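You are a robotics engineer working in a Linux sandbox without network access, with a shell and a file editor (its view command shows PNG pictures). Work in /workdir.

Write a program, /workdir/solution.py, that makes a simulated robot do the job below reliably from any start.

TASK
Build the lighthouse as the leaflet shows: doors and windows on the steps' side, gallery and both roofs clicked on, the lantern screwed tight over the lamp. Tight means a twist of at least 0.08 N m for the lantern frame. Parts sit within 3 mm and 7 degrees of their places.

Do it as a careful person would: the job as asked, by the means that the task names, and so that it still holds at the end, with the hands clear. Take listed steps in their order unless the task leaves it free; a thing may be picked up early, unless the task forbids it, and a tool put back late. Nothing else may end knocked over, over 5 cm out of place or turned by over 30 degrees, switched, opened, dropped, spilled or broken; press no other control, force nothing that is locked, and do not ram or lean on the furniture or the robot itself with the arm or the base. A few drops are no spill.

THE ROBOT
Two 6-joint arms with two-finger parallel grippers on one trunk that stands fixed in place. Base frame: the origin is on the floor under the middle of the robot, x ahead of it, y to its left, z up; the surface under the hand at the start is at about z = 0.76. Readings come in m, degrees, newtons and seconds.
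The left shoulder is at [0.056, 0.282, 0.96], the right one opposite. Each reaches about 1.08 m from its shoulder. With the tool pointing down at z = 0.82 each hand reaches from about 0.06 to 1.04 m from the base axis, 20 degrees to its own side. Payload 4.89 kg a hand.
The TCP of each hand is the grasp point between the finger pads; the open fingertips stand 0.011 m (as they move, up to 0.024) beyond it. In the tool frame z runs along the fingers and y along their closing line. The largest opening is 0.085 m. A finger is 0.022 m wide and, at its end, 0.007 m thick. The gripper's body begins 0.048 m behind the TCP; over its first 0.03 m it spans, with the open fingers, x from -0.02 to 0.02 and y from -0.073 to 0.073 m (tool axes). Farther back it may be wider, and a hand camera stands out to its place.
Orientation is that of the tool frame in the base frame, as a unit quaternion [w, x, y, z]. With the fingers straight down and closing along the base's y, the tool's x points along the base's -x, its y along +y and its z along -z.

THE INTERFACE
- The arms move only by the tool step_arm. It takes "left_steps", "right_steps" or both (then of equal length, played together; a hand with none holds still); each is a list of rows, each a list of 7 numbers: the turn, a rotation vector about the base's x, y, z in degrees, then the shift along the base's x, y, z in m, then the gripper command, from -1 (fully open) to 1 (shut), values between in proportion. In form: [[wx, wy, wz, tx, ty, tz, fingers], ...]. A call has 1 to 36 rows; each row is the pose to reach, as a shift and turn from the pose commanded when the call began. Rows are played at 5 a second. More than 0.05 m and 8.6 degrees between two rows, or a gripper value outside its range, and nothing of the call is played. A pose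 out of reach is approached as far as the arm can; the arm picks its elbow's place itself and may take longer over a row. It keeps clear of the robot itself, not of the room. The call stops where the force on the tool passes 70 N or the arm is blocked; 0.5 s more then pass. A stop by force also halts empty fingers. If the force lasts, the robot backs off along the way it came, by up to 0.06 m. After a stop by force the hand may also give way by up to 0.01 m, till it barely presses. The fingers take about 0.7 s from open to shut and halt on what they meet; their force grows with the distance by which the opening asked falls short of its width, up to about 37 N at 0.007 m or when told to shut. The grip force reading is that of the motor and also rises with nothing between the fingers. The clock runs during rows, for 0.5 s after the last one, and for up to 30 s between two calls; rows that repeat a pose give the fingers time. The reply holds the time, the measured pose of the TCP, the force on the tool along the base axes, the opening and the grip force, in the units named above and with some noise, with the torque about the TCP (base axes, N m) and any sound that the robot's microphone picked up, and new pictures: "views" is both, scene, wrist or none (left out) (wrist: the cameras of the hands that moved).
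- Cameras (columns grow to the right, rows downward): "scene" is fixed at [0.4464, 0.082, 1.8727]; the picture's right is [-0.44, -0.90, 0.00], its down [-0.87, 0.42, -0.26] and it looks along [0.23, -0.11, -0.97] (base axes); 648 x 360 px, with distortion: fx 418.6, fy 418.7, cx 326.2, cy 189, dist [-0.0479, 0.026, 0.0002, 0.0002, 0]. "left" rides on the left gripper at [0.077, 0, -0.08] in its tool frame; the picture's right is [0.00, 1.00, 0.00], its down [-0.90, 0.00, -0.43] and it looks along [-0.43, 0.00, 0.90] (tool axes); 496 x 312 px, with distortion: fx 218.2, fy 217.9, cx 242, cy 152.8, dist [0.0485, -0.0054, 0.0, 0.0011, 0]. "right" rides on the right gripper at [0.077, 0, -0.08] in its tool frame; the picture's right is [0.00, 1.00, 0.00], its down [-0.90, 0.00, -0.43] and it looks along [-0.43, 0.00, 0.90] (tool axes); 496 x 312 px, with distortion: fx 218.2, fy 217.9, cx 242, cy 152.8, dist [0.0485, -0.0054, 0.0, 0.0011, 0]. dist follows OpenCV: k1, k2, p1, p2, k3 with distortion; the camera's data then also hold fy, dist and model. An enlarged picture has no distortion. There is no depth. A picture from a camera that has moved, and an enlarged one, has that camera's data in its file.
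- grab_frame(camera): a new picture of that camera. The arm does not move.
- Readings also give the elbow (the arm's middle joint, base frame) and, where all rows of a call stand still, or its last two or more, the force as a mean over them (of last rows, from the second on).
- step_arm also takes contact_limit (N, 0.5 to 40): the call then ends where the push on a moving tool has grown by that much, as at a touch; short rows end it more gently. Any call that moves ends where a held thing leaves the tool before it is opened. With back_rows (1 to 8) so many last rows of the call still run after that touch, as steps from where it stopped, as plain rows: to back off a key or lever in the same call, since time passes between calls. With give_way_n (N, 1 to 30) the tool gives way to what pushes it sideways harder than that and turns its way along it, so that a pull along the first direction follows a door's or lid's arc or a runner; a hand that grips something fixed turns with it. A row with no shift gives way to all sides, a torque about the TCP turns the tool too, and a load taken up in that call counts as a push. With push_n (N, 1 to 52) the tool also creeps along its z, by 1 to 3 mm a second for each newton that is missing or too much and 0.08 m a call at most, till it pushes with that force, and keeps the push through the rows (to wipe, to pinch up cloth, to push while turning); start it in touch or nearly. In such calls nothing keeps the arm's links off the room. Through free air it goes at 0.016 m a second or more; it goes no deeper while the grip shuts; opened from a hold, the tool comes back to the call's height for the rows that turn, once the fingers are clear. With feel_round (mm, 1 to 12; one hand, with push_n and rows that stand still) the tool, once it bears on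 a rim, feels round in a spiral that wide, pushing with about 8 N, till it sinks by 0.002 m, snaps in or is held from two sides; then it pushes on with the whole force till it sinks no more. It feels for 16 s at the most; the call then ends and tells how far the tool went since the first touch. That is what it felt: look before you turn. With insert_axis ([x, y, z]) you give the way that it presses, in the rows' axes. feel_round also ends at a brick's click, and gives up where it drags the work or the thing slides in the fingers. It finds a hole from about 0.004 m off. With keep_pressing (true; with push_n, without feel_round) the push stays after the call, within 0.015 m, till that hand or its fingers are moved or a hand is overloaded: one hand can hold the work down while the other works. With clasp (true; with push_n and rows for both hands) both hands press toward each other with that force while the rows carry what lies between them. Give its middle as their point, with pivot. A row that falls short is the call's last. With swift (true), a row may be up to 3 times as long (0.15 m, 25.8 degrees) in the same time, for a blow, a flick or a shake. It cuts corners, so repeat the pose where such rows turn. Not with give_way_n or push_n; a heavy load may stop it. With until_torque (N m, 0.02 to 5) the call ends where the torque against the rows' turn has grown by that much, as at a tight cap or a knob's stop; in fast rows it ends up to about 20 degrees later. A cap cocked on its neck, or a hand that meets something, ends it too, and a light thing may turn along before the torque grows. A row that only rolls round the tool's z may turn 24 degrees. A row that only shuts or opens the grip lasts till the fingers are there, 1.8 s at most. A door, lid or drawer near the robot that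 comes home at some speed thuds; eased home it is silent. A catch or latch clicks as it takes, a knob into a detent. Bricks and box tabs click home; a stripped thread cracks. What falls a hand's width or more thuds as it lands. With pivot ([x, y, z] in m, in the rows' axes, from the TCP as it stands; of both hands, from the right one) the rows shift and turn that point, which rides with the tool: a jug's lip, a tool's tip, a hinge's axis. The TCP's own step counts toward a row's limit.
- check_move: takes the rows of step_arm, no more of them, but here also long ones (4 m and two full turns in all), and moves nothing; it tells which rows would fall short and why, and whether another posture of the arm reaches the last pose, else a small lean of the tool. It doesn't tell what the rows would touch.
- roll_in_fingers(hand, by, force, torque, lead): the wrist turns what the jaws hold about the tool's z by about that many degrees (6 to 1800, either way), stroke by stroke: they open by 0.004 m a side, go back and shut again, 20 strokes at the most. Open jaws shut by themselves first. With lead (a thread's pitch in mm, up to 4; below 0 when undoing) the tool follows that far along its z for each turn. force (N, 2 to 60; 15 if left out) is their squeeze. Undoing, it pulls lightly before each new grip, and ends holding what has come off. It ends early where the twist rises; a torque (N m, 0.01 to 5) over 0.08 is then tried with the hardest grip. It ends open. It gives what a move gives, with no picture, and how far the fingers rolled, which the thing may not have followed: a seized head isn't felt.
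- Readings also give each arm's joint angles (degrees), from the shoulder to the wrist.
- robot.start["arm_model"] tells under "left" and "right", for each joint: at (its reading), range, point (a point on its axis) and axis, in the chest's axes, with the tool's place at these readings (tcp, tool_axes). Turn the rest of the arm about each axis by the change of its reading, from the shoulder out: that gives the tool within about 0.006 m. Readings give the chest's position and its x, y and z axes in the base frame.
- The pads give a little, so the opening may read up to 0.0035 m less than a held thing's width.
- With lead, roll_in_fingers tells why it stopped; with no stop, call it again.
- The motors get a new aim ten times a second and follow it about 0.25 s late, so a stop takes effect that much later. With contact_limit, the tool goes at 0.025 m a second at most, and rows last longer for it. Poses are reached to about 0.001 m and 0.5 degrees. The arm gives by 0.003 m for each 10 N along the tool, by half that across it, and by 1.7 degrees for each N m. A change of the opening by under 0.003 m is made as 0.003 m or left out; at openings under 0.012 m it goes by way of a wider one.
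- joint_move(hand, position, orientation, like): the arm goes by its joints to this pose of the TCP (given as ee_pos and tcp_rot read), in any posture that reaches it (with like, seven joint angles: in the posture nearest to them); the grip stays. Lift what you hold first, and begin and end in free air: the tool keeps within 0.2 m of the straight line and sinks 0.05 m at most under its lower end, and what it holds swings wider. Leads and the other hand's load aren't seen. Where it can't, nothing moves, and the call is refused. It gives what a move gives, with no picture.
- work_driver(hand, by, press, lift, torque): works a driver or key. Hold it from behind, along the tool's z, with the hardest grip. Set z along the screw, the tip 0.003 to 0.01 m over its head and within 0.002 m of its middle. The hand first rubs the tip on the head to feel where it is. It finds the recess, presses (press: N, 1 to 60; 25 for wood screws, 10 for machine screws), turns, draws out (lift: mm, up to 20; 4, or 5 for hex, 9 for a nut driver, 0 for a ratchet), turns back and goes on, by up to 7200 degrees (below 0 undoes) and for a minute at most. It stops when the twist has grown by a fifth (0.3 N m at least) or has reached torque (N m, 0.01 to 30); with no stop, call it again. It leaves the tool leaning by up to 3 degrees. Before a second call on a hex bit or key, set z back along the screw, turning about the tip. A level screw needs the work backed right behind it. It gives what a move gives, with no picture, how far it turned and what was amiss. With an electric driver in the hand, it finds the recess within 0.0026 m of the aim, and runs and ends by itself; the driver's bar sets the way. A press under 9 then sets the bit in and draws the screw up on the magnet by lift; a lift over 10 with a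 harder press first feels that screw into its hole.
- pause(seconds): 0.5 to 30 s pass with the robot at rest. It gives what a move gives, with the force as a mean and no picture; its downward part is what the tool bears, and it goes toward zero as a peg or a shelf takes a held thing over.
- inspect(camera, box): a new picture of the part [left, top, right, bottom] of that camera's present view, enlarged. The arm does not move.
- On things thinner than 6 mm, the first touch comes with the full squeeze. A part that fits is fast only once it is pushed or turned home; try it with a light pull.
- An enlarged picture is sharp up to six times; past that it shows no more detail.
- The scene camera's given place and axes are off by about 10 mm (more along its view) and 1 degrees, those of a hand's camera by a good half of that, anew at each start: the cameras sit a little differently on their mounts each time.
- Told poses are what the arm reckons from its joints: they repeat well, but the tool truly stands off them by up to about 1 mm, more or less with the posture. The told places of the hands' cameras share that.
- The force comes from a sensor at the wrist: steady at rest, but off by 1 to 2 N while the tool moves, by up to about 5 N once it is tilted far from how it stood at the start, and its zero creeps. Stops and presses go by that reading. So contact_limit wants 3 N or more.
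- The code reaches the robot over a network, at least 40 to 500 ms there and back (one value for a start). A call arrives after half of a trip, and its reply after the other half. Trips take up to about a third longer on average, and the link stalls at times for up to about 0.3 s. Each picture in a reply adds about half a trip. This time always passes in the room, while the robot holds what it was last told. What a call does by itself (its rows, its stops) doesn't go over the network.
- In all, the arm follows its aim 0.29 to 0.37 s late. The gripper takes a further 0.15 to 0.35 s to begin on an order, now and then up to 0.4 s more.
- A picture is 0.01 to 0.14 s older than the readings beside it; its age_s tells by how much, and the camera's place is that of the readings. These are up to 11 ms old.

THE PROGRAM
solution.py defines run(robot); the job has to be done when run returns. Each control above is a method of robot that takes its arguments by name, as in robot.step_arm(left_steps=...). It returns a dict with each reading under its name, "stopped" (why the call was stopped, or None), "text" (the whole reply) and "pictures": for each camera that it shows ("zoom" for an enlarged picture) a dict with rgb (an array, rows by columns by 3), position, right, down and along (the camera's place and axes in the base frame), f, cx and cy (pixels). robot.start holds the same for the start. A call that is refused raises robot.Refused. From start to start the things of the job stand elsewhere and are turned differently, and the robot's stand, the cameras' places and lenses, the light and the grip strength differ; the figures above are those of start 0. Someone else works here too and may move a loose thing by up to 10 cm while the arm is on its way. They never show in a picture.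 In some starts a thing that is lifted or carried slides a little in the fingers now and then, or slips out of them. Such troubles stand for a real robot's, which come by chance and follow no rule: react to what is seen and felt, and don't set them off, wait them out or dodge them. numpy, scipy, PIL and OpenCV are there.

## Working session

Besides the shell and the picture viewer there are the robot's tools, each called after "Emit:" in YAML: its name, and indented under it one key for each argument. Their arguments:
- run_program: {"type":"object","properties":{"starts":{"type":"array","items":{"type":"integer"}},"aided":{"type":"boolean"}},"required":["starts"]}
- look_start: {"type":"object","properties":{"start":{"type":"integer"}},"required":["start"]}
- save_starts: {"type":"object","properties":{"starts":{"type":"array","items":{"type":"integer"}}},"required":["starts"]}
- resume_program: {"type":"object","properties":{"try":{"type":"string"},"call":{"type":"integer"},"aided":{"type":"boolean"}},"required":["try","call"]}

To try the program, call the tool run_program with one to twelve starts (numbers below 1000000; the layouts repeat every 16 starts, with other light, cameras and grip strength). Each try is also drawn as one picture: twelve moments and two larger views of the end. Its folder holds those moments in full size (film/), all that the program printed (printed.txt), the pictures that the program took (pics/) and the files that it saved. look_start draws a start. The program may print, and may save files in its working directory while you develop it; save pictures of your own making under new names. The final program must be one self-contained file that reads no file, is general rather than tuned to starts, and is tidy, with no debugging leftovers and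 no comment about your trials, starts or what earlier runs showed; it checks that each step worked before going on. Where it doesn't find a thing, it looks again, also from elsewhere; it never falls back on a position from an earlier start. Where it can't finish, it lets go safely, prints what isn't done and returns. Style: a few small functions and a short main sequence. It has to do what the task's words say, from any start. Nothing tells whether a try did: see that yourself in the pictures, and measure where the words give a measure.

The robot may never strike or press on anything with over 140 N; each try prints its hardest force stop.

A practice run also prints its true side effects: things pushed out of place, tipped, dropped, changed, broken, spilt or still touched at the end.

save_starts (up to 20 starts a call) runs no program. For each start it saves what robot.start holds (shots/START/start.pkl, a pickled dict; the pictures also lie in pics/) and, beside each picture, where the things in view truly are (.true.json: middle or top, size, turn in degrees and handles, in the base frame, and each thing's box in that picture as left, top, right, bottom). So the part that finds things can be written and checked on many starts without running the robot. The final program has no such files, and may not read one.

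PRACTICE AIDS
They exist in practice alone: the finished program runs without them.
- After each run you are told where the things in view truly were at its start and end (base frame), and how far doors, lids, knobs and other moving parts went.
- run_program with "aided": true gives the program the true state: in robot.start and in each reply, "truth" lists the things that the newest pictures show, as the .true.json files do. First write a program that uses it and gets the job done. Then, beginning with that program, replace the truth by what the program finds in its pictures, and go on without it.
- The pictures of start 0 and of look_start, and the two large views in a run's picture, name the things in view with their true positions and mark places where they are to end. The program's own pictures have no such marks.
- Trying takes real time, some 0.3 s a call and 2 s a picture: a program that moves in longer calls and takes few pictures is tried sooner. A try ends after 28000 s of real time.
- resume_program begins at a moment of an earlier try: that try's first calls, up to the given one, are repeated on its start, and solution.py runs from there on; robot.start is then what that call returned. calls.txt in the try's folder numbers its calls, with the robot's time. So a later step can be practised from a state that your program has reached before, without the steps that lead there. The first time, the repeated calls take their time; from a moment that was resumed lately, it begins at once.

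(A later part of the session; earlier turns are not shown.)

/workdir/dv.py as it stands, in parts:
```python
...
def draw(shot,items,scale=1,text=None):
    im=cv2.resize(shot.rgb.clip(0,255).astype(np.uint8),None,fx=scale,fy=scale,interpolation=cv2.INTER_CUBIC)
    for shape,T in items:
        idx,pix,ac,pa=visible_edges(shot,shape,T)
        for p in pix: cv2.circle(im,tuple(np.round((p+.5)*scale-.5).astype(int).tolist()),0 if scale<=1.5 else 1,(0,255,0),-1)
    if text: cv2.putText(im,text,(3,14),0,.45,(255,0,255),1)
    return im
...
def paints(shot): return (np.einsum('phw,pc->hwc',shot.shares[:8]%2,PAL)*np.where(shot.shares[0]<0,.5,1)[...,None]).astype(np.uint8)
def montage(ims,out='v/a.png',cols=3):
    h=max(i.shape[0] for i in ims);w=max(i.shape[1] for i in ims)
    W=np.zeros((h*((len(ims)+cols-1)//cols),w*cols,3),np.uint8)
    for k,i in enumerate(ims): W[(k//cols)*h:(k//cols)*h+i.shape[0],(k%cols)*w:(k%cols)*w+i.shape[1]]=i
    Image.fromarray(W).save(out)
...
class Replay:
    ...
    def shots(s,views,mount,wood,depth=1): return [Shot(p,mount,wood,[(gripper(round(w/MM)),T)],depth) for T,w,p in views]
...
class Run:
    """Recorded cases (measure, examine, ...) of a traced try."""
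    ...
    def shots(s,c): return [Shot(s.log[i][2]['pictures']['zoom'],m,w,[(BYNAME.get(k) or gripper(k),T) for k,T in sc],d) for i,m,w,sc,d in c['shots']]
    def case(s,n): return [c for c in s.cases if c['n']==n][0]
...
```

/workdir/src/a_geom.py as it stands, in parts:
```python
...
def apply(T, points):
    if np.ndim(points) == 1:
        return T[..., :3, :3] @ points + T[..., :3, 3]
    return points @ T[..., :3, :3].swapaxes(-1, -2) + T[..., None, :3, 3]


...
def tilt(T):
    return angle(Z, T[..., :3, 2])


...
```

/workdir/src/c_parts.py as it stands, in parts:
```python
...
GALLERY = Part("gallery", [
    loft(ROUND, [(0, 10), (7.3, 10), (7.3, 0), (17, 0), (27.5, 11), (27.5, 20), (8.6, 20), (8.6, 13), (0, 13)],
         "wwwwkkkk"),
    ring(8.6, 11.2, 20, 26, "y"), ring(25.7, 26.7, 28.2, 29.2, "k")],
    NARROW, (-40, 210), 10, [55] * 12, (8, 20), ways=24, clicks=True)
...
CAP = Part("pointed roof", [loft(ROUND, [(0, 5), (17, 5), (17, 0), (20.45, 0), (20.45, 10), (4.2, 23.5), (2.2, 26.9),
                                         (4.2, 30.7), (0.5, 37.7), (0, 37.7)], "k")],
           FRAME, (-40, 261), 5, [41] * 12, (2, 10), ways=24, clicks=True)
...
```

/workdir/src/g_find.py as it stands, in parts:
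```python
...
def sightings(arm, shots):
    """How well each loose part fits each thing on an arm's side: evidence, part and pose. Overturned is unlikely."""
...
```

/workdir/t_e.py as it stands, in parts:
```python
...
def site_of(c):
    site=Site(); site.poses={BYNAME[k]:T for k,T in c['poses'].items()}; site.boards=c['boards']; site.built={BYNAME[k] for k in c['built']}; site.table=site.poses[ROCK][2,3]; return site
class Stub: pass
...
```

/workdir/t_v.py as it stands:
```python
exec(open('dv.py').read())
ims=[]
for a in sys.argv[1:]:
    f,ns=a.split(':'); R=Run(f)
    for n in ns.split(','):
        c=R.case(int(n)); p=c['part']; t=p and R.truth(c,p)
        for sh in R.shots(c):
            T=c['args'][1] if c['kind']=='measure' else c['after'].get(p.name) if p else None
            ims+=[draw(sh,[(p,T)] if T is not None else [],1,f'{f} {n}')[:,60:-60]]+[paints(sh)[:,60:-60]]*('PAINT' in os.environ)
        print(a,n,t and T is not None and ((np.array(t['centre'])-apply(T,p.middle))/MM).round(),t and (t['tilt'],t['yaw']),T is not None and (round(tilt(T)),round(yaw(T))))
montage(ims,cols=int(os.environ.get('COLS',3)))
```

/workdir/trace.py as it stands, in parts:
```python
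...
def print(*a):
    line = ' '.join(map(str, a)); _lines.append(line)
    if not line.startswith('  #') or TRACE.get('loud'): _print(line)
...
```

Emit:
run_program:
  starts: [52,55,59,64,65,66,67,68,69,71,74,79]
  aided: true

```text
start 52: the program ran to its end; ended at 1197 s after 402 calls; force stops 0; side effects: none; picture: runs/018_start52/film.png
truly, at the start (base frame, m): lighthouse rock middle [0.67, -0.017, 0.778], turned 23.0 degrees; brick plinth middle [0.641, 0.155, 0.79], turned 102.0 degrees; wide tower drum middle [0.619, 0.294, 0.801], turned -141.0 degrees; middle tower drum middle [0.661, 0.4, 0.801], turned -55.0 degrees; narrow tower drum middle [0.74, 0.431, 0.8], turned -154.0 degrees; little lamp middle [0.611, -0.375, 0.787], turned -66.0 degrees; cottage middle [0.754, -0.43, 0.788], turned 88.0 degrees; gallery middle [0.746, -0.247, 0.782], turned 140.0 degrees; lantern frame middle [0.651, -0.168, 0.787], turned -76.0 degrees; pointed lantern roof middle [0.556, -0.192, 0.787], turned 1.0 degrees; cottage roof middle [0.556, -0.458, 0.779], turned 4.0 degrees; lighthouse parts board middle [0.655, -0.299, 0.764], turned -94.0 degrees; lighthouse parts board middle [0.682, 0.305, 0.764], turned -90.0 degrees; striped menu card middle [0.894, 0.356, 0.802], turned -55.0 degrees
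truly, at the end (base frame, m): lighthouse rock middle [0.67, -0.017, 0.778], turned 23.0 degrees; brick plinth middle [0.632, -0.032, 0.805], turned 21.0 degrees; wide tower drum middle [0.632, -0.032, 0.846], turned 24.0 degrees; middle tower drum middle [0.633, -0.032, 0.898], turned 25.0 degrees; narrow tower drum middle [0.633, -0.032, 0.949], turned 21.0 degrees; cottage middle [0.71, 0.002, 0.803], turned 23.0 degrees; gallery middle [0.633, -0.032, 0.983], turned 115.0 degrees; lantern frame middle [0.633, -0.032, 1.008], turned -83.0 degrees; pointed lantern roof middle [0.633, -0.032, 1.038], turned 98.0 degrees; cottage roof middle [0.71, 0.002, 0.827], turned 24.0 degrees; lighthouse parts board middle [0.655, -0.299, 0.764], turned -94.0 degrees; lighthouse parts board middle [0.682, 0.305, 0.764], turned -90.0 degrees; side plate middle [0.63, 0.74, 0.77], turned -90.0 degrees; side plate middle [0.63, -0.74, 0.77], turned -90.0 degrees
The wide drum: the wide drum is not where it should be.
The middle drum: it slipped out of the fingers.
The lighthouse is built.

start 55: the program ran to its end; ended at 1127 s after 463 calls; force stops 0; side effects: none; picture: runs/018_start55/film.png
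truly, at the start (base frame, m): lighthouse rock middle [0.817, -0.048, 0.778], turned -93.0 degrees; brick plinth middle [0.788, 0.364, 0.79], turned 101.0 degrees; wide tower drum middle [0.783, 0.158, 0.801], turned -81.0 degrees; middle tower drum middle [0.686, 0.178, 0.801], turned -140.0 degrees; narrow tower drum middle [0.764, 0.273, 0.8], turned 61.0 degrees; little lamp middle [0.778, -0.309, 0.787], turned -155.0 degrees; cottage middle [0.632, -0.445, 0.787], turned -171.0 degrees; gallery middle [0.802, -0.222, 0.782], turned -139.0 degrees; lantern frame middle [0.837, -0.549, 0.776], turned -7.0 degrees; pointed lantern roof middle [0.643, -0.271, 0.787], turned 96.0 degrees; cottage roof middle [0.732, -0.406, 0.781], turned 166.0 degrees; lighthouse parts board middle [0.738, 0.285, 0.764], turned -90.0 degrees; lighthouse parts board middle [0.757, -0.36, 0.764], turned -88.0 degrees
truly, at the end (base frame, m): lighthouse rock middle [0.817, -0.048, 0.778], turned -93.0 degrees; brick plinth middle [0.821, -0.008, 0.805], turned -95.0 degrees; wide tower drum middle [0.821, -0.008, 0.846], turned -93.0 degrees; middle tower drum middle [0.821, -0.008, 0.898], turned -92.0 degrees; narrow tower drum middle [0.821, -0.008, 0.949], turned -96.0 degrees; little lamp middle [0.821, -0.008, 1.002], turned -93.0 degrees; cottage middle [0.817, -0.093, 0.803], turned -93.0 degrees; gallery middle [0.821, -0.008, 0.983], turned -161.0 degrees; lantern frame middle [0.821, -0.008, 1.008], turned 6.0 degrees; pointed lantern roof middle [0.821, -0.008, 1.038], turned -98.0 degrees; cottage roof middle [0.817, -0.093, 0.827], turned 87.0 degrees
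The lighthouse is built.

start 59: the program ran to its end; ended at 1355 s after 436 calls; force stops 0; side effects: none; picture: runs/018_start59/film.png
truly, at the start (base frame, m): lighthouse rock middle [0.72, 0.091, 0.778], turned -13.0 degrees; brick plinth middle [0.638, 0.479, 0.79], turned 162.0 degrees; wide tower drum middle [0.769, 0.301, 0.801], turned -113.0 degrees; middle tower drum middle [0.627, 0.374, 0.801], turned 101.0 degrees; narrow tower drum middle [0.653, 0.265, 0.8], turned 143.0 degrees; little lamp middle [0.617, -0.254, 0.787], turned -4.0 degrees; cottage middle [0.723, -0.368, 0.788], turned 110.0 degrees; gallery middle [0.723, -0.092, 0.782], turned 47.0 degrees; lantern frame middle [0.803, -0.104, 0.787], turned -176.0 degrees; pointed lantern roof middle [0.704, -0.21, 0.787], turned 132.0 degrees; cottage roof middle [0.622, -0.312, 0.781], turned -2.0 degrees; lighthouse parts board middle [0.7, -0.23, 0.764], turned -88.0 degrees; lighthouse parts board middle [0.72, 0.388, 0.764], turned -88.0 degrees; striped menu card middle [0.927, -0.354, 0.799], turned -121.0 degrees
truly, at the end (base frame, m): lighthouse rock middle [0.72, 0.091, 0.778], turned -13.0 degrees; brick plinth middle [0.681, 0.102, 0.805], turned -15.0 degrees; wide tower drum middle [0.681, 0.102, 0.846], turned -12.0 degrees; middle tower drum middle [0.681, 0.102, 0.898], turned -12.0 degrees; narrow tower drum middle [0.682, 0.102, 0.949], turned -13.0 degrees; cottage middle [0.765, 0.083, 0.803], turned -13.0 degrees; gallery middle [0.682, 0.102, 0.983], turned 63.0 degrees; lantern frame middle [0.682, 0.102, 1.008], turned -151.0 degrees; pointed lantern roof middle [0.682, 0.102, 1.038], turned 102.0 degrees; cottage roof middle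 [0.765, 0.083, 0.827], turned -12.0 degrees; side plate middle [0.68, -0.64, 0.77], turned -90.0 degrees; lighthouse parts board middle [0.72, 0.388, 0.764], turned -88.0 degrees
The plinth: the rock is not where it should be.
The plinth: it slipped out of the fingers.
The plinth: it slipped out of the fingers.
The lighthouse is built.

start 64: the program ran to its end; ended at 1106 s after 391 calls; force stops 0; side effects: none; picture: runs/018_start64/film.png
truly, at the start (base frame, m): lighthouse rock middle [0.702, 0.063, 0.778], turned 33.0 degrees; brick plinth middle [0.74, 0.389, 0.79], turned -65.0 degrees; wide tower drum middle [0.735, 0.285, 0.801], turned -121.0 degrees; middle tower drum middle [0.638, 0.277, 0.801], turned -159.0 degrees; narrow tower drum middle [0.648, 0.496, 0.8], turned -102.0 degrees; little lamp middle [0.657, -0.347, 0.787], turned 44.0 degrees; cottage middle [0.735, -0.408, 0.788], turned 125.0 degrees; gallery middle [0.718, -0.148, 0.782], turned 119.0 degrees; lantern frame middle [0.812, -0.393, 0.787], turned -173.0 degrees; pointed lantern roof middle [0.734, -0.221, 0.787], turned 16.0 degrees; cottage roof middle [0.727, -0.32, 0.781], turned 157.0 degrees; lighthouse parts board middle [0.708, -0.285, 0.764], turned -88.0 degrees; lighthouse parts board middle [0.696, 0.363, 0.764], turned -91.0 degrees
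truly, at the end (base frame, m): lighthouse rock middle [0.702, 0.063, 0.778], turned 33.0 degrees; brick plinth middle [0.667, 0.043, 0.805], turned 32.0 degrees; wide tower drum middle [0.667, 0.043, 0.846], turned 34.0 degrees; middle tower drum middle [0.666, 0.043, 0.898], turned 34.0 degrees; narrow tower drum middle [0.666, 0.043, 0.949], turned 34.0 degrees; cottage middle [0.738, 0.089, 0.803], turned 33.0 degrees; gallery middle [0.666, 0.043, 0.983], turned -128.0 degrees; lantern frame middle [0.666, 0.043, 1.008], turned -163.0 degrees; pointed lantern roof middle [0.666, 0.043, 1.038], turned -54.0 degrees; cottage roof middle [0.738, 0.089, 0.827], turned -147.0 degrees; lighthouse parts board middle [0.696, 0.363, 0.764], turned -91.0 degrees; side plate middle [0.68, -0.69, 0.77], turned -90.0 degrees
The cottage roof: it is not where it was seen.
The narrow drum: it slipped out of the fingers.
The lighthouse is built.

start 65: the program ran to its end; ended at 1942 s after 630 calls; force stops 0; side effects: none; picture: runs/018_start65/film.png
truly, at the start (base frame, m): lighthouse rock middle [0.637, -0.027, 0.778], turned 178.0 degrees; brick plinth middle [0.672, 0.366, 0.79], turned 129.0 degrees; wide tower drum middle [0.628, 0.141, 0.801], turned 105.0 degrees; middle tower drum middle [0.565, 0.226, 0.801], turned 53.0 degrees; narrow tower drum middle [0.457, 0.317, 0.778], turned -76.0 degrees; little lamp middle [0.678, -0.196, 0.787], turned -52.0 degrees; cottage middle [0.63, -0.209, 0.788], turned -80.0 degrees; gallery middle [0.535, -0.139, 0.778], turned 92.0 degrees; lantern frame middle [0.595, -0.35, 0.787], turned 61.0 degrees; pointed lantern roof middle [0.643, -0.455, 0.787], turned 95.0 degrees; cottage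 roof middle [0.507, -0.408, 0.781], turned 115.0 degrees; lighthouse parts board middle [0.626, 0.27, 0.764], turned -95.0 degrees; lighthouse parts board middle [0.615, -0.305, 0.764], turned -90.0 degrees; leaflet middle [0.88, -0.02, 0.893], turned -90.0 degrees; striped menu card middle [0.844, 0.356, 0.802], turned -55.0 degrees
truly, at the end (base frame, m): lighthouse rock middle [0.637, -0.027, 0.778], turned 178.0 degrees; brick plinth middle [0.677, -0.03, 0.805], turned 175.0 degrees; wide tower drum middle [0.677, -0.03, 0.846], turned 179.0 degrees; middle tower drum middle [0.677, -0.03, 0.898], turned -180.0 degrees; narrow tower drum middle [0.677, -0.03, 0.949], turned 177.0 degrees; little lamp middle [0.677, -0.03, 1.002], turned 37.0 degrees; cottage middle [0.593, -0.027, 0.803], turned 178.0 degrees; gallery middle [0.677, -0.03, 0.983], turned 43.0 degrees; lantern frame middle [0.677, -0.03, 1.008], turned 117.0 degrees; pointed lantern roof middle [0.677, -0.03, 1.038], turned 150.0 degrees; cottage roof middle [0.593, -0.027, 0.827], turned 178.0 degrees; lighthouse parts board middle [0.615, -0.305, 0.764], turned -90.0 degrees; lighthouse parts board middle [0.626, 0.27, 0.764], turned -95.0 degrees; side plate middle [0.58, 0.74, 0.77], turned -90.0 degrees; side plate middle [0.58, -0.74, 0.77], turned -90.0 degrees; wrapped whale biscuit middle [0.797, 0.547, 0.813], turned -54.0 degrees
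The cottage: it is not where it was seen.
The narrow drum: it slipped out of the fingers.
The narrow drum: it slipped out of the fingers.
The narrow drum: it slipped out of the fingers.
The narrow drum: it slipped out of the fingers.
The lantern frame: it slipped out of the fingers.
The lighthouse is built.

start 66: the program ran to its end; ended at 1104 s after 387 calls; force stops 0; side effects: none; picture: runs/018_start66/film.png
truly, at the start (base frame, m): lighthouse rock middle [0.684, 0.013, 0.778], turned 1.0 degrees; brick plinth middle [0.535, 0.199, 0.787], turned 141.0 degrees; wide tower drum middle [0.612, 0.466, 0.801], turned 100.0 degrees; middle tower drum middle [0.702, 0.37, 0.801], turned -35.0 degrees; narrow tower drum middle [0.563, 0.295, 0.8], turned 40.0 degrees; little lamp middle [0.567, -0.301, 0.787], turned 138.0 degrees; cottage middle [0.705, -0.317, 0.788], turned -3.0 degrees; gallery middle [0.657, -0.117, 0.782], turned 92.0 degrees; lantern frame middle [0.538, -0.347, 0.787], turned -33.0 degrees; pointed lantern roof middle [0.653, -0.231, 0.787], turned -118.0 degrees; cottage roof middle [0.623, -0.395, 0.781], turned -6.0 degrees; lighthouse parts board middle [0.664, 0.35, 0.764], turned -88.0 degrees; lighthouse parts board middle [0.646, -0.262, 0.764], turned -93.0 degrees; striped menu card middle [0.894, 0.406, 0.802], turned -55.0 degrees; leaflet middle [0.93, 0.03, 0.893], turned -90.0 degrees; wrapped sailboat biscuit middle [0.986, 0.403, 0.831], turned -54.0 degrees
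truly, at the end (base frame, m): lighthouse rock middle [0.684, 0.013, 0.778], turned 1.0 degrees; brick plinth middle [0.644, 0.015, 0.805], turned 0.0 degrees; wide tower drum middle [0.644, 0.015, 0.846], turned 3.0 degrees; middle tower drum middle [0.644, 0.015, 0.898], turned 3.0 degrees; narrow tower drum middle [0.644, 0.015, 0.949], turned 0.0 degrees; cottage middle [0.73, 0.017, 0.803], turned 1.0 degrees; gallery middle [0.644, 0.015, 0.983], turned 110.0 degrees; lantern frame middle [0.644, 0.015, 1.008], turned -9.0 degrees; pointed lantern roof middle [0.644, 0.015, 1.038], turned -84.0 degrees; cottage roof middle [0.73, 0.017, 0.827], turned 2.0 degrees; lighthouse parts board middle [0.664, 0.35, 0.764], turned -88.0 degrees; side plate middle [0.63, -0.69, 0.77], turned -90.0 degrees; lighthouse parts board middle [0.646, -0.262, 0.764], turned -93.0 degrees
The plinth: it slipped out of the fingers.
The gallery: it is not where it was seen.
The lighthouse is built.

start 67: the program ran to its end; ended at 988 s after 368 calls; force stops 0; side effects: none; picture: runs/018_start67/film.png
truly, at the start (base frame, m): lighthouse rock middle [0.772, -0.071, 0.778], turned -95.0 degrees; brick plinth middle [0.726, 0.297, 0.79], turned -16.0 degrees; wide tower drum middle [0.714, 0.09, 0.798], turned -123.0 degrees; middle tower drum middle [0.762, 0.192, 0.801], turned 109.0 degrees; narrow tower drum middle [0.739, 0.465, 0.778], turned -2.0 degrees; little lamp middle [0.6, -0.483, 0.787], turned -89.0 degrees; cottage middle [0.801, -0.446, 0.788], turned 168.0 degrees; gallery middle [0.593, -0.283, 0.782], turned -74.0 degrees; lantern frame middle [0.695, -0.245, 0.787], turned -103.0 degrees; pointed lantern roof middle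 [0.805, -0.329, 0.787], turned -34.0 degrees; cottage roof middle [0.582, -0.403, 0.78], turned 1.0 degrees; lighthouse parts board middle [0.737, 0.259, 0.764], turned -89.0 degrees; striped menu card middle [0.944, 0.306, 0.802], turned -55.0 degrees; lighthouse parts board middle [0.71, -0.361, 0.764], turned -90.0 degrees; wrapped whale biscuit middle [0.969, 0.401, 0.831], turned -53.0 degrees; wrapped lifebuoy biscuit middle [0.966, 0.4, 0.813], turned -55.0 degrees
truly, at the end (base frame, m): lighthouse rock middle [0.772, -0.071, 0.778], turned -95.0 degrees; brick plinth middle [0.777, -0.031, 0.805], turned -97.0 degrees; wide tower drum middle [0.777, -0.031, 0.846], turned -94.0 degrees; middle tower drum middle [0.777, -0.032, 0.898], turned -93.0 degrees; narrow tower drum middle [0.777, -0.032, 0.949], turned -97.0 degrees; cottage middle [0.77, -0.116, 0.803], turned -95.0 degrees; gallery middle [0.777, -0.032, 0.983], turned -73.0 degrees; lantern frame middle [0.777, -0.032, 1.008], turned -119.0 degrees; pointed lantern roof middle [0.777, -0.032, 1.038], turned -5.0 degrees; cottage roof middle [0.77, -0.116, 0.827], turned -95.0 degrees; lighthouse parts board middle [0.71, -0.361, 0.764], turned -90.0 degrees; side plate middle [0.68, 0.69, 0.77], turned -90.0 degrees
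The lantern frame: it does not sit as it should.
The lighthouse is built.

start 68: the program ran to its end; ended at 919 s after 339 calls; force stops 0; side effects: none; picture: runs/018_start68/film.png
truly, at the start (base frame, m): lighthouse rock middle [0.67, -0.017, 0.778], turned 23.0 degrees; brick plinth middle [0.641, 0.155, 0.79], turned 102.0 degrees; wide tower drum middle [0.619, 0.294, 0.801], turned -141.0 degrees; middle tower drum middle [0.661, 0.4, 0.801], turned -55.0 degrees; narrow tower drum middle [0.74, 0.431, 0.8], turned -154.0 degrees; little lamp middle [0.611, -0.375, 0.787], turned -66.0 degrees; cottage middle [0.753, -0.43, 0.788], turned 88.0 degrees; gallery middle [0.746, -0.247, 0.782], turned 140.0 degrees; lantern frame middle [0.651, -0.168, 0.787], turned -76.0 degrees; pointed lantern roof middle [0.556, -0.192, 0.787], turned 1.0 degrees; cottage roof middle [0.556, -0.458, 0.779], turned 4.0 degrees; lighthouse parts board middle [0.655, -0.299, 0.764], turned -94.0 degrees; lighthouse parts board middle [0.682, 0.305, 0.764], turned -90.0 degrees
truly, at the end (base frame, m): lighthouse rock middle [0.67, -0.017, 0.778], turned 23.0 degrees; brick plinth middle [0.632, -0.031, 0.805], turned 22.0 degrees; wide tower drum middle [0.633, -0.031, 0.846], turned 25.0 degrees; middle tower drum middle [0.632, -0.03, 0.898], turned 25.0 degrees; narrow tower drum middle [0.632, -0.03, 0.949], turned 22.0 degrees; cottage middle [0.711, 0.002, 0.803], turned 23.0 degrees; gallery middle [0.632, -0.03, 0.983], turned -122.0 degrees; lantern frame middle [0.632, -0.03, 1.008], turned -122.0 degrees; pointed lantern roof middle [0.632, -0.03, 1.038], turned 103.0 degrees; cottage roof middle [0.711, 0.002, 0.827],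 turned 23.0 degrees; lighthouse parts board middle [0.655, -0.299, 0.764], turned -94.0 degrees; lighthouse parts board middle [0.682, 0.305, 0.764], turned -90.0 degrees; side plate middle [0.63, -0.74, 0.77], turned -90.0 degrees; side plate middle [0.63, 0.74, 0.77], turned -90.0 degrees
The lighthouse is built.

start 69: the program ran to its end; ended at 906 s after 344 calls; force stops 0; side effects: none; picture: runs/018_start69/film.png
truly, at the start (base frame, m): lighthouse rock middle [0.685, -0.013, 0.778], turned 92.0 degrees; brick plinth middle [0.669, 0.405, 0.79], turned 92.0 degrees; wide tower drum middle [0.683, 0.171, 0.801], turned -20.0 degrees; middle tower drum middle [0.593, 0.41, 0.801], turned -41.0 degrees; narrow tower drum middle [0.629, 0.316, 0.8], turned 171.0 degrees; little lamp middle [0.549, -0.2, 0.787], turned -180.0 degrees; cottage middle [0.751, -0.447, 0.788], turned -88.0 degrees; gallery middle [0.664, -0.22, 0.782], turned -162.0 degrees; lantern frame middle [0.748, -0.19, 0.787], turned 95.0 degrees; pointed lantern roof middle [0.744, -0.289, 0.787], turned 118.0 degrees; cottage roof middle [0.633, -0.414, 0.781], turned 112.0 degrees; lighthouse parts board middle [0.643, 0.288, 0.764], turned -91.0 degrees; lighthouse parts board middle [0.653, -0.311, 0.764], turned -88.0 degrees; striped menu card middle [0.894, 0.356, 0.802], turned -55.0 degrees; striped menu card middle [0.877, -0.454, 0.799], turned -121.0 degrees; leaflet middle [0.93, -0.02, 0.893], turned -90.0 degrees
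truly, at the end (base frame, m): lighthouse rock middle [0.685, -0.013, 0.778], turned 92.0 degrees; brick plinth middle [0.685, -0.052, 0.805], turned 90.0 degrees; wide tower drum middle [0.685, -0.052, 0.846], turned 93.0 degrees; middle tower drum middle [0.685, -0.052, 0.898], turned 94.0 degrees; narrow tower drum middle [0.685, -0.052, 0.949], turned 90.0 degrees; cottage middle [0.683, 0.032, 0.803], turned 92.0 degrees; gallery middle [0.685, -0.052, 0.983], turned -147.0 degrees; lantern frame middle [0.685, -0.052, 1.008], turned 55.0 degrees; pointed lantern roof middle [0.685, -0.052, 1.038], turned 100.0 degrees; cottage roof middle [0.683, 0.032, 0.827], turned -88.0 degrees; lighthouse parts board middle [0.653, -0.311, 0.764], turned -88.0 degrees; lighthouse parts board middle [0.643, 0.288, 0.764], turned -91.0 degrees; side plate middle [0.63, 0.74, 0.77], turned -90.0 degrees; side plate middle [0.63, -0.74, 0.77], turned -90.0 degrees
The lighthouse is built.

start 71: the program ran to its end; ended at 1300 s after 486 calls; force stops 0; side effects: none; picture: runs/018_start71/film.png
truly, at the start (base frame, m): lighthouse rock middle [0.817, -0.048, 0.778], turned -93.0 degrees; brick plinth middle [0.788, 0.364, 0.79], turned 101.0 degrees; wide tower drum middle [0.783, 0.158, 0.801], turned -81.0 degrees; middle tower drum middle [0.686, 0.178, 0.801], turned -140.0 degrees; narrow tower drum middle [0.764, 0.273, 0.8], turned 61.0 degrees; little lamp middle [0.779, -0.308, 0.787], turned -155.0 degrees; cottage middle [0.632, -0.445, 0.787], turned -171.0 degrees; gallery middle [0.802, -0.222, 0.782], turned -139.0 degrees; lantern frame middle [0.837, -0.549, 0.776], turned -7.0 degrees; pointed lantern roof middle [0.643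, -0.271, 0.787], turned 96.0 degrees; cottage roof middle [0.732, -0.406, 0.781], turned 166.0 degrees; lighthouse parts board middle [0.757, -0.36, 0.764], turned -88.0 degrees; lighthouse parts board middle [0.738, 0.286, 0.764], turned -90.0 degrees
truly, at the end (base frame, m): lighthouse rock middle [0.817, -0.048, 0.778], turned -93.0 degrees; brick plinth middle [0.821, -0.008, 0.805], turned -93.0 degrees; wide tower drum middle [0.82, -0.009, 0.846], turned -93.0 degrees; middle tower drum middle [0.82, -0.009, 0.898], turned -92.0 degrees; narrow tower drum middle [0.82, -0.009, 0.949], turned -95.0 degrees; little lamp middle [0.819, -0.009, 1.002], turned -88.0 degrees; cottage middle [0.817, -0.092, 0.803], turned -93.0 degrees; gallery middle [0.82, -0.009, 0.983], turned -154.0 degrees; lantern frame middle [0.82, -0.009, 1.008], turned 96.0 degrees; pointed lantern roof middle [0.82, -0.009, 1.038], turned 96.0 degrees; cottage roof middle [0.817, -0.092, 0.827], turned 87.0 degrees
The plinth: the plinth is not where it should be.
The lighthouse is built.

start 74: the program ran to its end; ended at 978 s after 347 calls; force stops 0; side effects: none; picture: runs/018_start74/film.png
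truly, at the start (base frame, m): lighthouse rock middle [0.633, 0.125, 0.778], turned 2.0 degrees; brick plinth middle [0.637, 0.556, 0.79], turned -97.0 degrees; wide tower drum middle [0.602, 0.302, 0.801], turned 8.0 degrees; middle tower drum middle [0.51, 0.511, 0.801], turned 90.0 degrees; narrow tower drum middle [0.578, 0.375, 0.8], turned -57.0 degrees; little lamp middle [0.511, -0.099, 0.787], turned -132.0 degrees; cottage middle [0.666, -0.209, 0.788], turned 1.0 degrees; gallery middle [0.503, -0.008, 0.782], turned -114.0 degrees; lantern frame middle [0.631, -0.037, 0.787], turned 165.0 degrees; pointed lantern roof middle [0.585, -0.322, 0.784], turned 87.0 degrees; cottage roof middle [0.579, -0.15, 0.781], turned -45.0 degrees; lighthouse parts board middle [0.615, -0.155, 0.764], turned -90.0 degrees; lighthouse parts board middle [0.605, 0.404, 0.764], turned -94.0 degrees; striped menu card middle [0.827, -0.304, 0.799], turned -121.0 degrees
truly, at the end (base frame, m): lighthouse rock middle [0.633, 0.125, 0.778], turned 2.0 degrees; brick plinth middle [0.594, 0.125, 0.805], turned -1.0 degrees; wide tower drum middle [0.594, 0.125, 0.846], turned 3.0 degrees; middle tower drum middle [0.593, 0.126, 0.898], turned 4.0 degrees; narrow tower drum middle [0.593, 0.126, 0.949], turned 0.0 degrees; little lamp middle [0.593, 0.125, 1.002], turned -17.0 degrees; cottage middle [0.679, 0.128, 0.803], turned 2.0 degrees; gallery middle [0.593, 0.126, 0.983], turned -3.0 degrees; lantern frame middle [0.593, 0.126, 1.008], turned -119.0 degrees; pointed lantern roof middle [0.593, 0.126, 1.038], turned 125.0 degrees; cottage roof middle [0.679, 0.128, 0.827], turned 1.0 degrees; side plate middle [0.58, -0.59, 0.77], turned -90.0 degrees; lighthouse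 parts board middle [0.605, 0.404, 0.764], turned -94.0 degrees
The lighthouse is built.

start 79: the program ran to its end; ended at 1044 s after 362 calls; force stops 0; side effects: none; picture: runs/018_start79/film.png
truly, at the start (base frame, m): lighthouse rock middle [0.722, 0.009, 0.778], turned -97.0 degrees; brick plinth middle [0.712, 0.457, 0.79], turned -15.0 degrees; wide tower drum middle [0.648, 0.24, 0.801], turned -113.0 degrees; middle tower drum middle [0.68, 0.16, 0.801], turned -179.0 degrees; narrow tower drum middle [0.556, 0.432, 0.8], turned -73.0 degrees; little lamp middle [0.673, -0.32, 0.787], turned -149.0 degrees; cottage middle [0.745, -0.274, 0.788], turned 131.0 degrees; gallery middle [0.68, -0.142, 0.779], turned 80.0 degrees; lantern frame middle [0.506, -0.303, 0.776], turned -103.0 degrees; pointed lantern roof middle [0.567, -0.472, 0.784], turned -83.0 degrees; cottage roof middle [0.573, -0.389, 0.781], turned -161.0 degrees; lighthouse parts board middle [0.665, -0.305, 0.764], turned -90.0 degrees; lighthouse parts board middle [0.665, 0.305, 0.764], turned -90.0 degrees
truly, at the end (base frame, m): lighthouse rock middle [0.722, 0.009, 0.778], turned -97.0 degrees; brick plinth middle [0.729, 0.048, 0.805], turned -97.0 degrees; wide tower drum middle [0.729, 0.049, 0.846], turned -96.0 degrees; middle tower drum middle [0.729, 0.049, 0.898], turned -96.0 degrees; narrow tower drum middle [0.729, 0.049, 0.949], turned -99.0 degrees; little lamp middle [0.729, 0.049, 1.002], turned 108.0 degrees; cottage middle [0.718, -0.036, 0.803], turned -97.0 degrees; gallery middle [0.729, 0.049, 0.983], turned 105.0 degrees; lantern frame middle [0.729, 0.049, 1.008], turned -159.0 degrees; pointed lantern roof middle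 [0.729, 0.049, 1.038], turned -46.0 degrees; cottage roof middle [0.718, -0.036, 0.827], turned 82.0 degrees; lighthouse parts board middle [0.665, 0.305, 0.764], turned -90.0 degrees; lighthouse parts board middle [0.665, -0.305, 0.764], turned -90.0 degrees; side plate middle [0.63, -0.74, 0.77], turned -90.0 degrees; side plate middle [0.63, 0.74, 0.77], turned -90.0 degrees
The lighthouse is built.
```

```bash
cd /workdir; cp -r src old/src_018; for s in 52 59 64 65 66 67 71; do echo "== $s"; grep -B2 -A2 "^The [a-z ]*:" runs/018_start$s/trace.txt | grep -v "^--\|grasp FAILED" | awk '/assign/{match($0,/assign/); print substr($0,1,80); next} {print substr($0,1,118)}'; done
```

```text
== 52
  #125 measure FAILED the wide drum is not where it should be [0.03 0.03 0.03 0.03 0.03 0.03]
The wide drum: the wide drum is not where it should be.
  #138 assign wide d:0.43[71 33]/1 middle:0.39[66 40]/1 narrow:0.37[74 43]/2 gal
  #145 examine wide drum [708.5 326.4 768.6] yaw -138.0 tilt 0.1 lead/ev [0.59 0.51 0.52 0.39]
  #175 grasp w 43.5 [ -0.25  -0.21 170.94] off [-0.28 -0.25  0.07]
  #177 measure middle d [0.33 0.74 0.61] [ 0.03 -0.02 -0.46] 0.52
The middle drum: it slipped out of the fingers.
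  #192 assign middle:0.40[66 38]/1 narrow:0.39[74 43]/2 galler:0.31[ 74 -25]/5 l
  #199 examine middle drum [659.7 380.8 769. ] yaw -65.5 tilt 0.2 lead/ev [0.56 0.48 0.44 0.38]
== 59
  #110 measure plinth d [-1.91 -0.14 -2.54] [ 0.02 -0.08 -0.21] 0.76
  #111 measure FAILED the rock is not where it should be [0.31 0.13 0.17 0.28 0.31 0.31]
The plinth: the rock is not where it should be.
  #113 measure plinth d [ 0.04 -0.09  0.17] [ 0.01  0.01 -0.15] 0.80
  #115 measure plinth d [-0.62  0.38 -0.12] [ 0.07 -0.06  0.26] 0.79
  #129 measure plinth d [-0.59  0.16  0.1 ] [ 0.   -0.    0.84] 0.73
  #131 grasp w 56.4 [-0.05  0.1  57.13] off [ 0.46 -0.36 -0.09]
The plinth: it slipped out of the fingers.
  #145 assign plinth:0.46[71 49]/2 wide d:0.43[77 30]/1 middle:0.38[63 37]/0 nar
  #152 examine plinth [710.3 489.7 768.9] yaw 52.5 tilt 0.2 lead/ev [0.58 0.55 0.45 0.51]
  #157 grasp w 56.4 [ 0.26 -0.25 53.75] off [0.28 0.01 0.04]
  #159 measure plinth d [-0.97  0.28  0.74] [-0.02 -0.01 -0.28] 0.80
The plinth: it slipped out of the fingers.
  #173 assign plinth:0.48[71 40]/2 wide d:0.44[77 30]/1 middle:0.40[63 37]/1 nar
  #180 examine plinth [711.1 403.6 769. ] yaw 39.9 tilt 0.0 lead/ev [0.61 0.57 0.52 0.5 ]
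== 64
  #65 measure cottag d [-0.56  0.18 -0.45] [0.25 0.19 0.15] 0.64
  #71 examine FAILED it is not where it was seen [ 0.71  0.73  0.67  0.72  0.02 -0.01]
The cottage roof: it is not where it was seen.
  #85 assign plinth:0.45[74 39]/1 wide d:0.49[73 29]/1 middle:0.44[64 28]/0 narr
  #91 examine cottage roof [ 643.9 -271.5  769.6] yaw 160.8 tilt 0.1 lead/ev [0.8  0.77 0.72 0.81]
  #199 grasp w 36.3 [  -0.41    0.07 -131.33] off [-0.59 -0.78  0.39]
  #201 measure narrow d [-0.28  0.93 -0.11] [ 0.02 -0.09 -0.27] 0.50
The narrow drum: it slipped out of the fingers.
  #215 assign narrow:0.46[68 31]/0 galler:0.32[ 72 -15]/7 lamp:0.39[ 66 -35]/6 l
  #222 examine narrow drum [676.1 313.3 769.3] yaw -39.6 tilt 0.1 lead/ev [0.63 0.49 0.54 0.45]
== 65
  #40 assign plinth:0.47[67 37]/2 wide d:0.47[63 14]/1 middle:0.40[57 23]/1 narr
  #47 examine FAILED it is not where it was seen [ 0.17  0.24  0.2   0.27 72.79  0.23]
The cottage: it is not where it was seen.
  #61 assign plinth:0.45[67 37]/2 wide d:0.45[63 14]/1 middle:0.39[57 23]/1 narr
  #67 examine cottage [ 630.2 -209.   770.3] yaw -80.4 tilt 0.3 lead/ev [0.65 0.48 0.51 0.53]
  #215 measure narrow d [-0.42 -0.53 -0.13] [-0.    0.    0.08] 0.67
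  #217 grasp w 38.0 [ 15.71 -36.75  -0.24] off [0.01 0.   0.2 ]
The narrow drum: it slipped out of the fingers.
  #231 assign narrow:0.52[58 30]/91 galler:0.35[ 54 -14]/53 lamp:0.53[ 68 -20]/3
  #238 examine narrow drum [583.  303.8 788.6] yaw -66.5 tilt 93.5 lead/ev [0.7  0.63 0.65 0.56]
  #242 measure narrow d [-0.49 -0.39 -0.12] [-0.    0.   -0.02] 0.68
  #244 grasp w 38.4 [ 13.89 -37.79  -2.93] off [ 0.27  0.03 -0.05]
The narrow drum: it slipped out of the fingers.
  #258 assign narrow:0.55[59 30]/91 galler:0.36[ 54 -14]/49 lamp:0.51[ 68 -20]/3
  #265 examine narrow drum [588.6 304.  788.6] yaw -82.6 tilt 93.6 lead/ev [0.71 0.64 0.64 0.54]
  #312 grasp w 36.8 [  0.12   0.1  169.45] off [ 0.   -0.09  0.5 ]
  #314 measure narrow d [-0.02 -0.45  0.14] [-0.09 -0.04 -0.03] 0.53
The narrow drum: it slipped out of the fingers.
  #328 assign narrow:0.49[67 22]/94 galler:0.39[ 54 -14]/59 lamp:0.49[ 68 -20]/4
  #335 examine narrow drum [665.7 220.2 788.7] yaw -106.4 tilt 93.7 lead/ev [0.73 0.68 0.64 0.55]
  #360 grasp w 36.4 [   0.32    0.13 -134.87] off [0.16 0.07 0.58]
  #362 measure narrow d [ 0.37 -0.65 -0.17] [ 0.01 -0.05 -0.32] 0.54
The narrow drum: it slipped out of the fingers.
  #376 assign narrow:0.41[68 17]/93 galler:0.38[ 54 -15]/56 lamp:0.49[ 68 -20]/4
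  #384 examine narrow drum [676.6 165.5 788.5] yaw 73.6 tilt 93.7 lead/ev [0.72 0.56 0.59 0.5 ]
  #509 grasp w 31.6 [  0.16   0.01 -80.34] off [-0.18 -0.31 -0.6 ]
  #511 measure lanter d [ 0.35 -0.16 -0.01] [-0.02 -0.03  0.18] 0.81
The lantern frame: it slipped out of the fingers.
  #526 assign lanter:0.49[ 61 -31]/1 pointe:0.55[ 64 -46]/1
  #532 examine lantern frame [ 606.8 -308.1  770. ] yaw -69.1 tilt 0.1 lead/ev [0.71 0.64 0.67 0.59]
== 66
  #103 grasp w 56.4 [  0.53 -13.08 141.45] off [ 0.68 -0.91 -0.22]
  #105 measure plinth d [-1.34 -1.6  -0.3 ] [-0.06  0.17 -0.26] 0.70
The plinth: it slipped out of the fingers.
  #119 assign plinth:0.49[59 13]/2 wide d:0.39[61 47]/2 middle:0.38[70 37]/0 nar
  #126 examine plinth [592.  132.  759.8] yaw 92.4 tilt 0.4 lead/ev [0.58 0.56 0.43 0.56]
  #218 measure narrow d [-0.34 -0.3  -0.14] [-0.38 -0.06 -1.28] 0.67
  #225 examine FAILED it is not where it was seen [0.14 0.2  0.14 0.2   inf 0.13]
The gallery: it is not where it was seen.
  #239 assign galler:0.35[ 66 -12]/2 lamp:0.39[ 57 -30]/5 lanter:0.52[ 54 -35]/2
  #245 examine gallery [ 656.2 -117.3  769.6] yaw -2.8 tilt 0.4 lead/ev [0.66 0.41 0.54 0.52]
== 67
  #313 swing -85 z 989.9 M [-0.12, 0.03, 0.11] F [-0.1, 1.0, -0.8] stopped in row 3 (right hand): the torque grew by t
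  #316 measure lanter d [-1.81 -0.66  3.46] [-0.34  0.15 -0.3 ] 0.82
The lantern frame: it does not sit as it should.
  #322 examine lantern frame [776.1 -31.7 991.1] yaw 102.9 tilt 0.2 lead/ev [0.75 0.53 0.51 0.57]
  #324 measure galler d [-0.47  1.17  1.71] [-0. -0.  0.] 0.60
== 71
  #118 measure FAILED the plinth is not where it should be [0.06 0.06 0.06 0.06 0.05 0.06]
The plinth: the plinth is not where it should be.
  #132 assign plinth:0.43[80 40]/3 wide d:0.47[78 16]/0 middle:0.40[68 18]/1 nar
  #139 examine plinth [802.  399.8 768.6] yaw 100.0 tilt 0.1 lead/ev [0.6  0.55 0.48 0.53]
```

```bash
cd /workdir && export OMP_NUM_THREADS=1 && for p in rock cottag plinth "wide d" middle narrow galler lamp lanter pointe; do echo -n "$p: "; cat runs/01[578]*/trace.txt | grep "measure $p d" | awk '{print $NF}' | sort -n | awk '{a[NR]=$1} END {print NR, a[1],a[2],a[3],a[int(NR/10)+1],a[int(NR/2)]}'; done; grep -m1 assign runs/018_start65/trace.txt;  grep -m1 assign runs/018_start66/trace.txt; python t_v.py 018_start59:111 018_start65:47 018_start66:225 018_start67:316; grep "measure rock" runs/018_start59/trace.txt
```

```text
rock: 70 0.34 0.34 0.36 0.41 0.52
cottag: 315 0.50 0.51 0.57 0.63 0.74
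plinth: 186 0.44 0.47 0.52 0.61 0.73
wide d: 247 0.38 0.47 0.49 0.56 0.63
middle: 252 0.44 0.45 0.47 0.54 0.61
narrow: 310 0.43 0.43 0.44 0.51 0.60
galler: 314 0.48 0.54 0.55 0.61 0.66
lamp: 160 0.37 0.38 0.42 0.48 0.59
lanter: 209 0.58 0.63 0.63 0.69 0.80
pointe: 135 0.50 0.54 0.54 0.60 0.69
  #40 assign plinth:0.47[67 37]/2 wide d:0.47[63 14]/1 middle:0.40[57 23]/1 narrow:0.42[49 32]/88 galler:0.36[ 54 -14]/60 cottag:0.47[77  6]/56 cottag:0.66[ 51 -41]/2 lamp:0.49[ 68 -20]/6 lanter:0.50[ 60 -35]/1 pointe:0.53[ 64 -46]/1
  #40 assign plinth:0.41[54 20]/10 wide d:0.39[61 47]/1 middle:0.39[70 37]/0 narrow:0.41[56 29]/2 cottag:0.52[ 70 -32]/2 cottag:0.73[ 62 -40]/2 galler:0.35[ 66 -12]/3 lamp:0.40[ 57 -30]/2 lanter:0.51[ 54 -35]/1 pointe:0.49[ 65 -23]/13
018_start59:111 111 [-1.  1. -1.] (0, -13.0) (0, -12)
018_start65:47 47 False (0, -80.0) False
018_start66:225 225 False (0, 92.0) False
018_start67:316 316 [-1. -0.  1.] (0, -133.0) (0, 87)
  #57 measure rock d [ 1.08 -1.25  0.  ] [-0.  0. -0.] 0.56
  #190 measure rock d [-1.96  2.49 -0.  ] [-0. -0. -0.] 0.34
```

View /workdir/v/a.png

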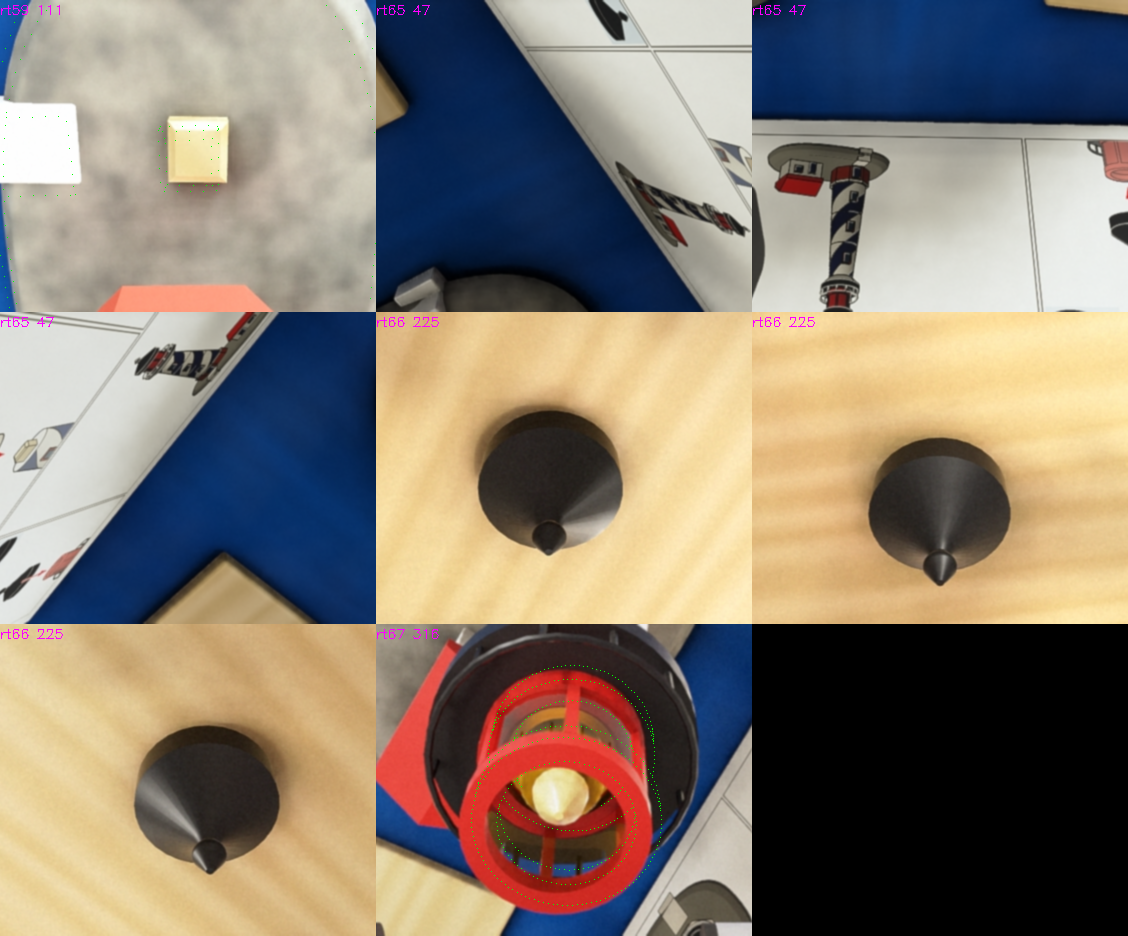

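```bash
cd /workdir && export OMP_NUM_THREADS=1 && grep assign runs/018_start66/trace.txt | cut -c1-250; grep -h "measure FAILED" runs/01[4578]*/trace.txt | sed 's/.*FAILED//' | cut -c1-100; cat > t_66.py <<'E'
_n=__name__; __name__='x'; exec(open('t_e.py').read()); __name__=_n
R=Run('018_start66'); c=R.case(119); a=Stub(); a.site=site_of(c); a.side=-1; sh=R.shots(c)
print(*[f"{p.name[:3]}{s:.2f}{(apply(T,p.middle)[:2]*100).round().astype(int)}/{tilt(T):.0f}" for s,p,T in sorted(sightings(a,sh),key=lambda s:-s[0]) if p in (GALLERY,CAP)])
montage([draw(s,[]) for s in sh]+[paints(s) for s in sh])
E
python t_66.py
```

```text
  #40 assign plinth:0.41[54 20]/10 wide d:0.39[61 47]/1 middle:0.39[70 37]/0 narrow:0.41[56 29]/2 cottag:0.52[ 70 -32]/2 cottag:0.73[ 62 -40]/2 galler:0.35[ 66 -12]/3 lamp:0.40[ 57 -30]/2 lanter:0.51[ 54 -35]/1 pointe:0.49[ 65 -23]/13
  #119 assign plinth:0.49[59 13]/2 wide d:0.39[61 47]/2 middle:0.38[70 37]/0 narrow:0.39[56 29]/2 pointe:0.51[65 -9]/41 galler:0.21[ 65 -23]/6 lamp:0.41[ 57 -30]/3 lanter:0.51[ 54 -35]/0
  #239 assign galler:0.35[ 66 -12]/2 lamp:0.39[ 57 -30]/5 lanter:0.52[ 54 -35]/2 pointe:0.50[ 65 -23]/16
 the middle drum is not where it should be [0.05 0.04 0.04 0.05 0.05 0.05]
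 the cottage is not where it should be [0.2  0.3  0.2  0.39 0.3  0.3 ]
 the wide drum is not where it should be [0.05 0.08 0.07 0.26 0.08 0.26]
 the wide drum is not where it should be [0.09 0.1  0.1  0.14 0.1  0.1 ]
 the wide drum is not where it should be [0.09 0.1  0.1  0.14 0.11 0.11]
 the wide drum is not where it should be [0.08 0.08 0.08 0.16 0.1  0.1 ]
 the pointed roof is not where it should be [0.22 0.23 0.23 0.27 0.23 0.23]
 the pointed roof is not where it should be [0.14 0.15 0.16 0.11 0.17 0.17]
 the cottage is not where it should be [0.04 0.04 0.05 0.04 0.04 0.05]
 the wide drum is not where it should be [0.03 0.03 0.03 0.03 0.03 0.03]
 the rock is not where it should be [0.31 0.13 0.17 0.28 0.31 0.31]
 the plinth is not where it should be [0.06 0.06 0.06 0.06 0.05 0.06]
poi0.48[ 65 -23]/3 gal0.36[ 66 -12]/12 poi0.30[ 65 -12]/66 gal0.20[ 64 -24]/10 gal0.19[ 83 -45]/136 gal0.13[ 63 -61]/127 gal0.11[61  2]/130 gal0.08[65 -3]/141 gal0.07[38 -2]/123 gal0.06[46  5]/140
```

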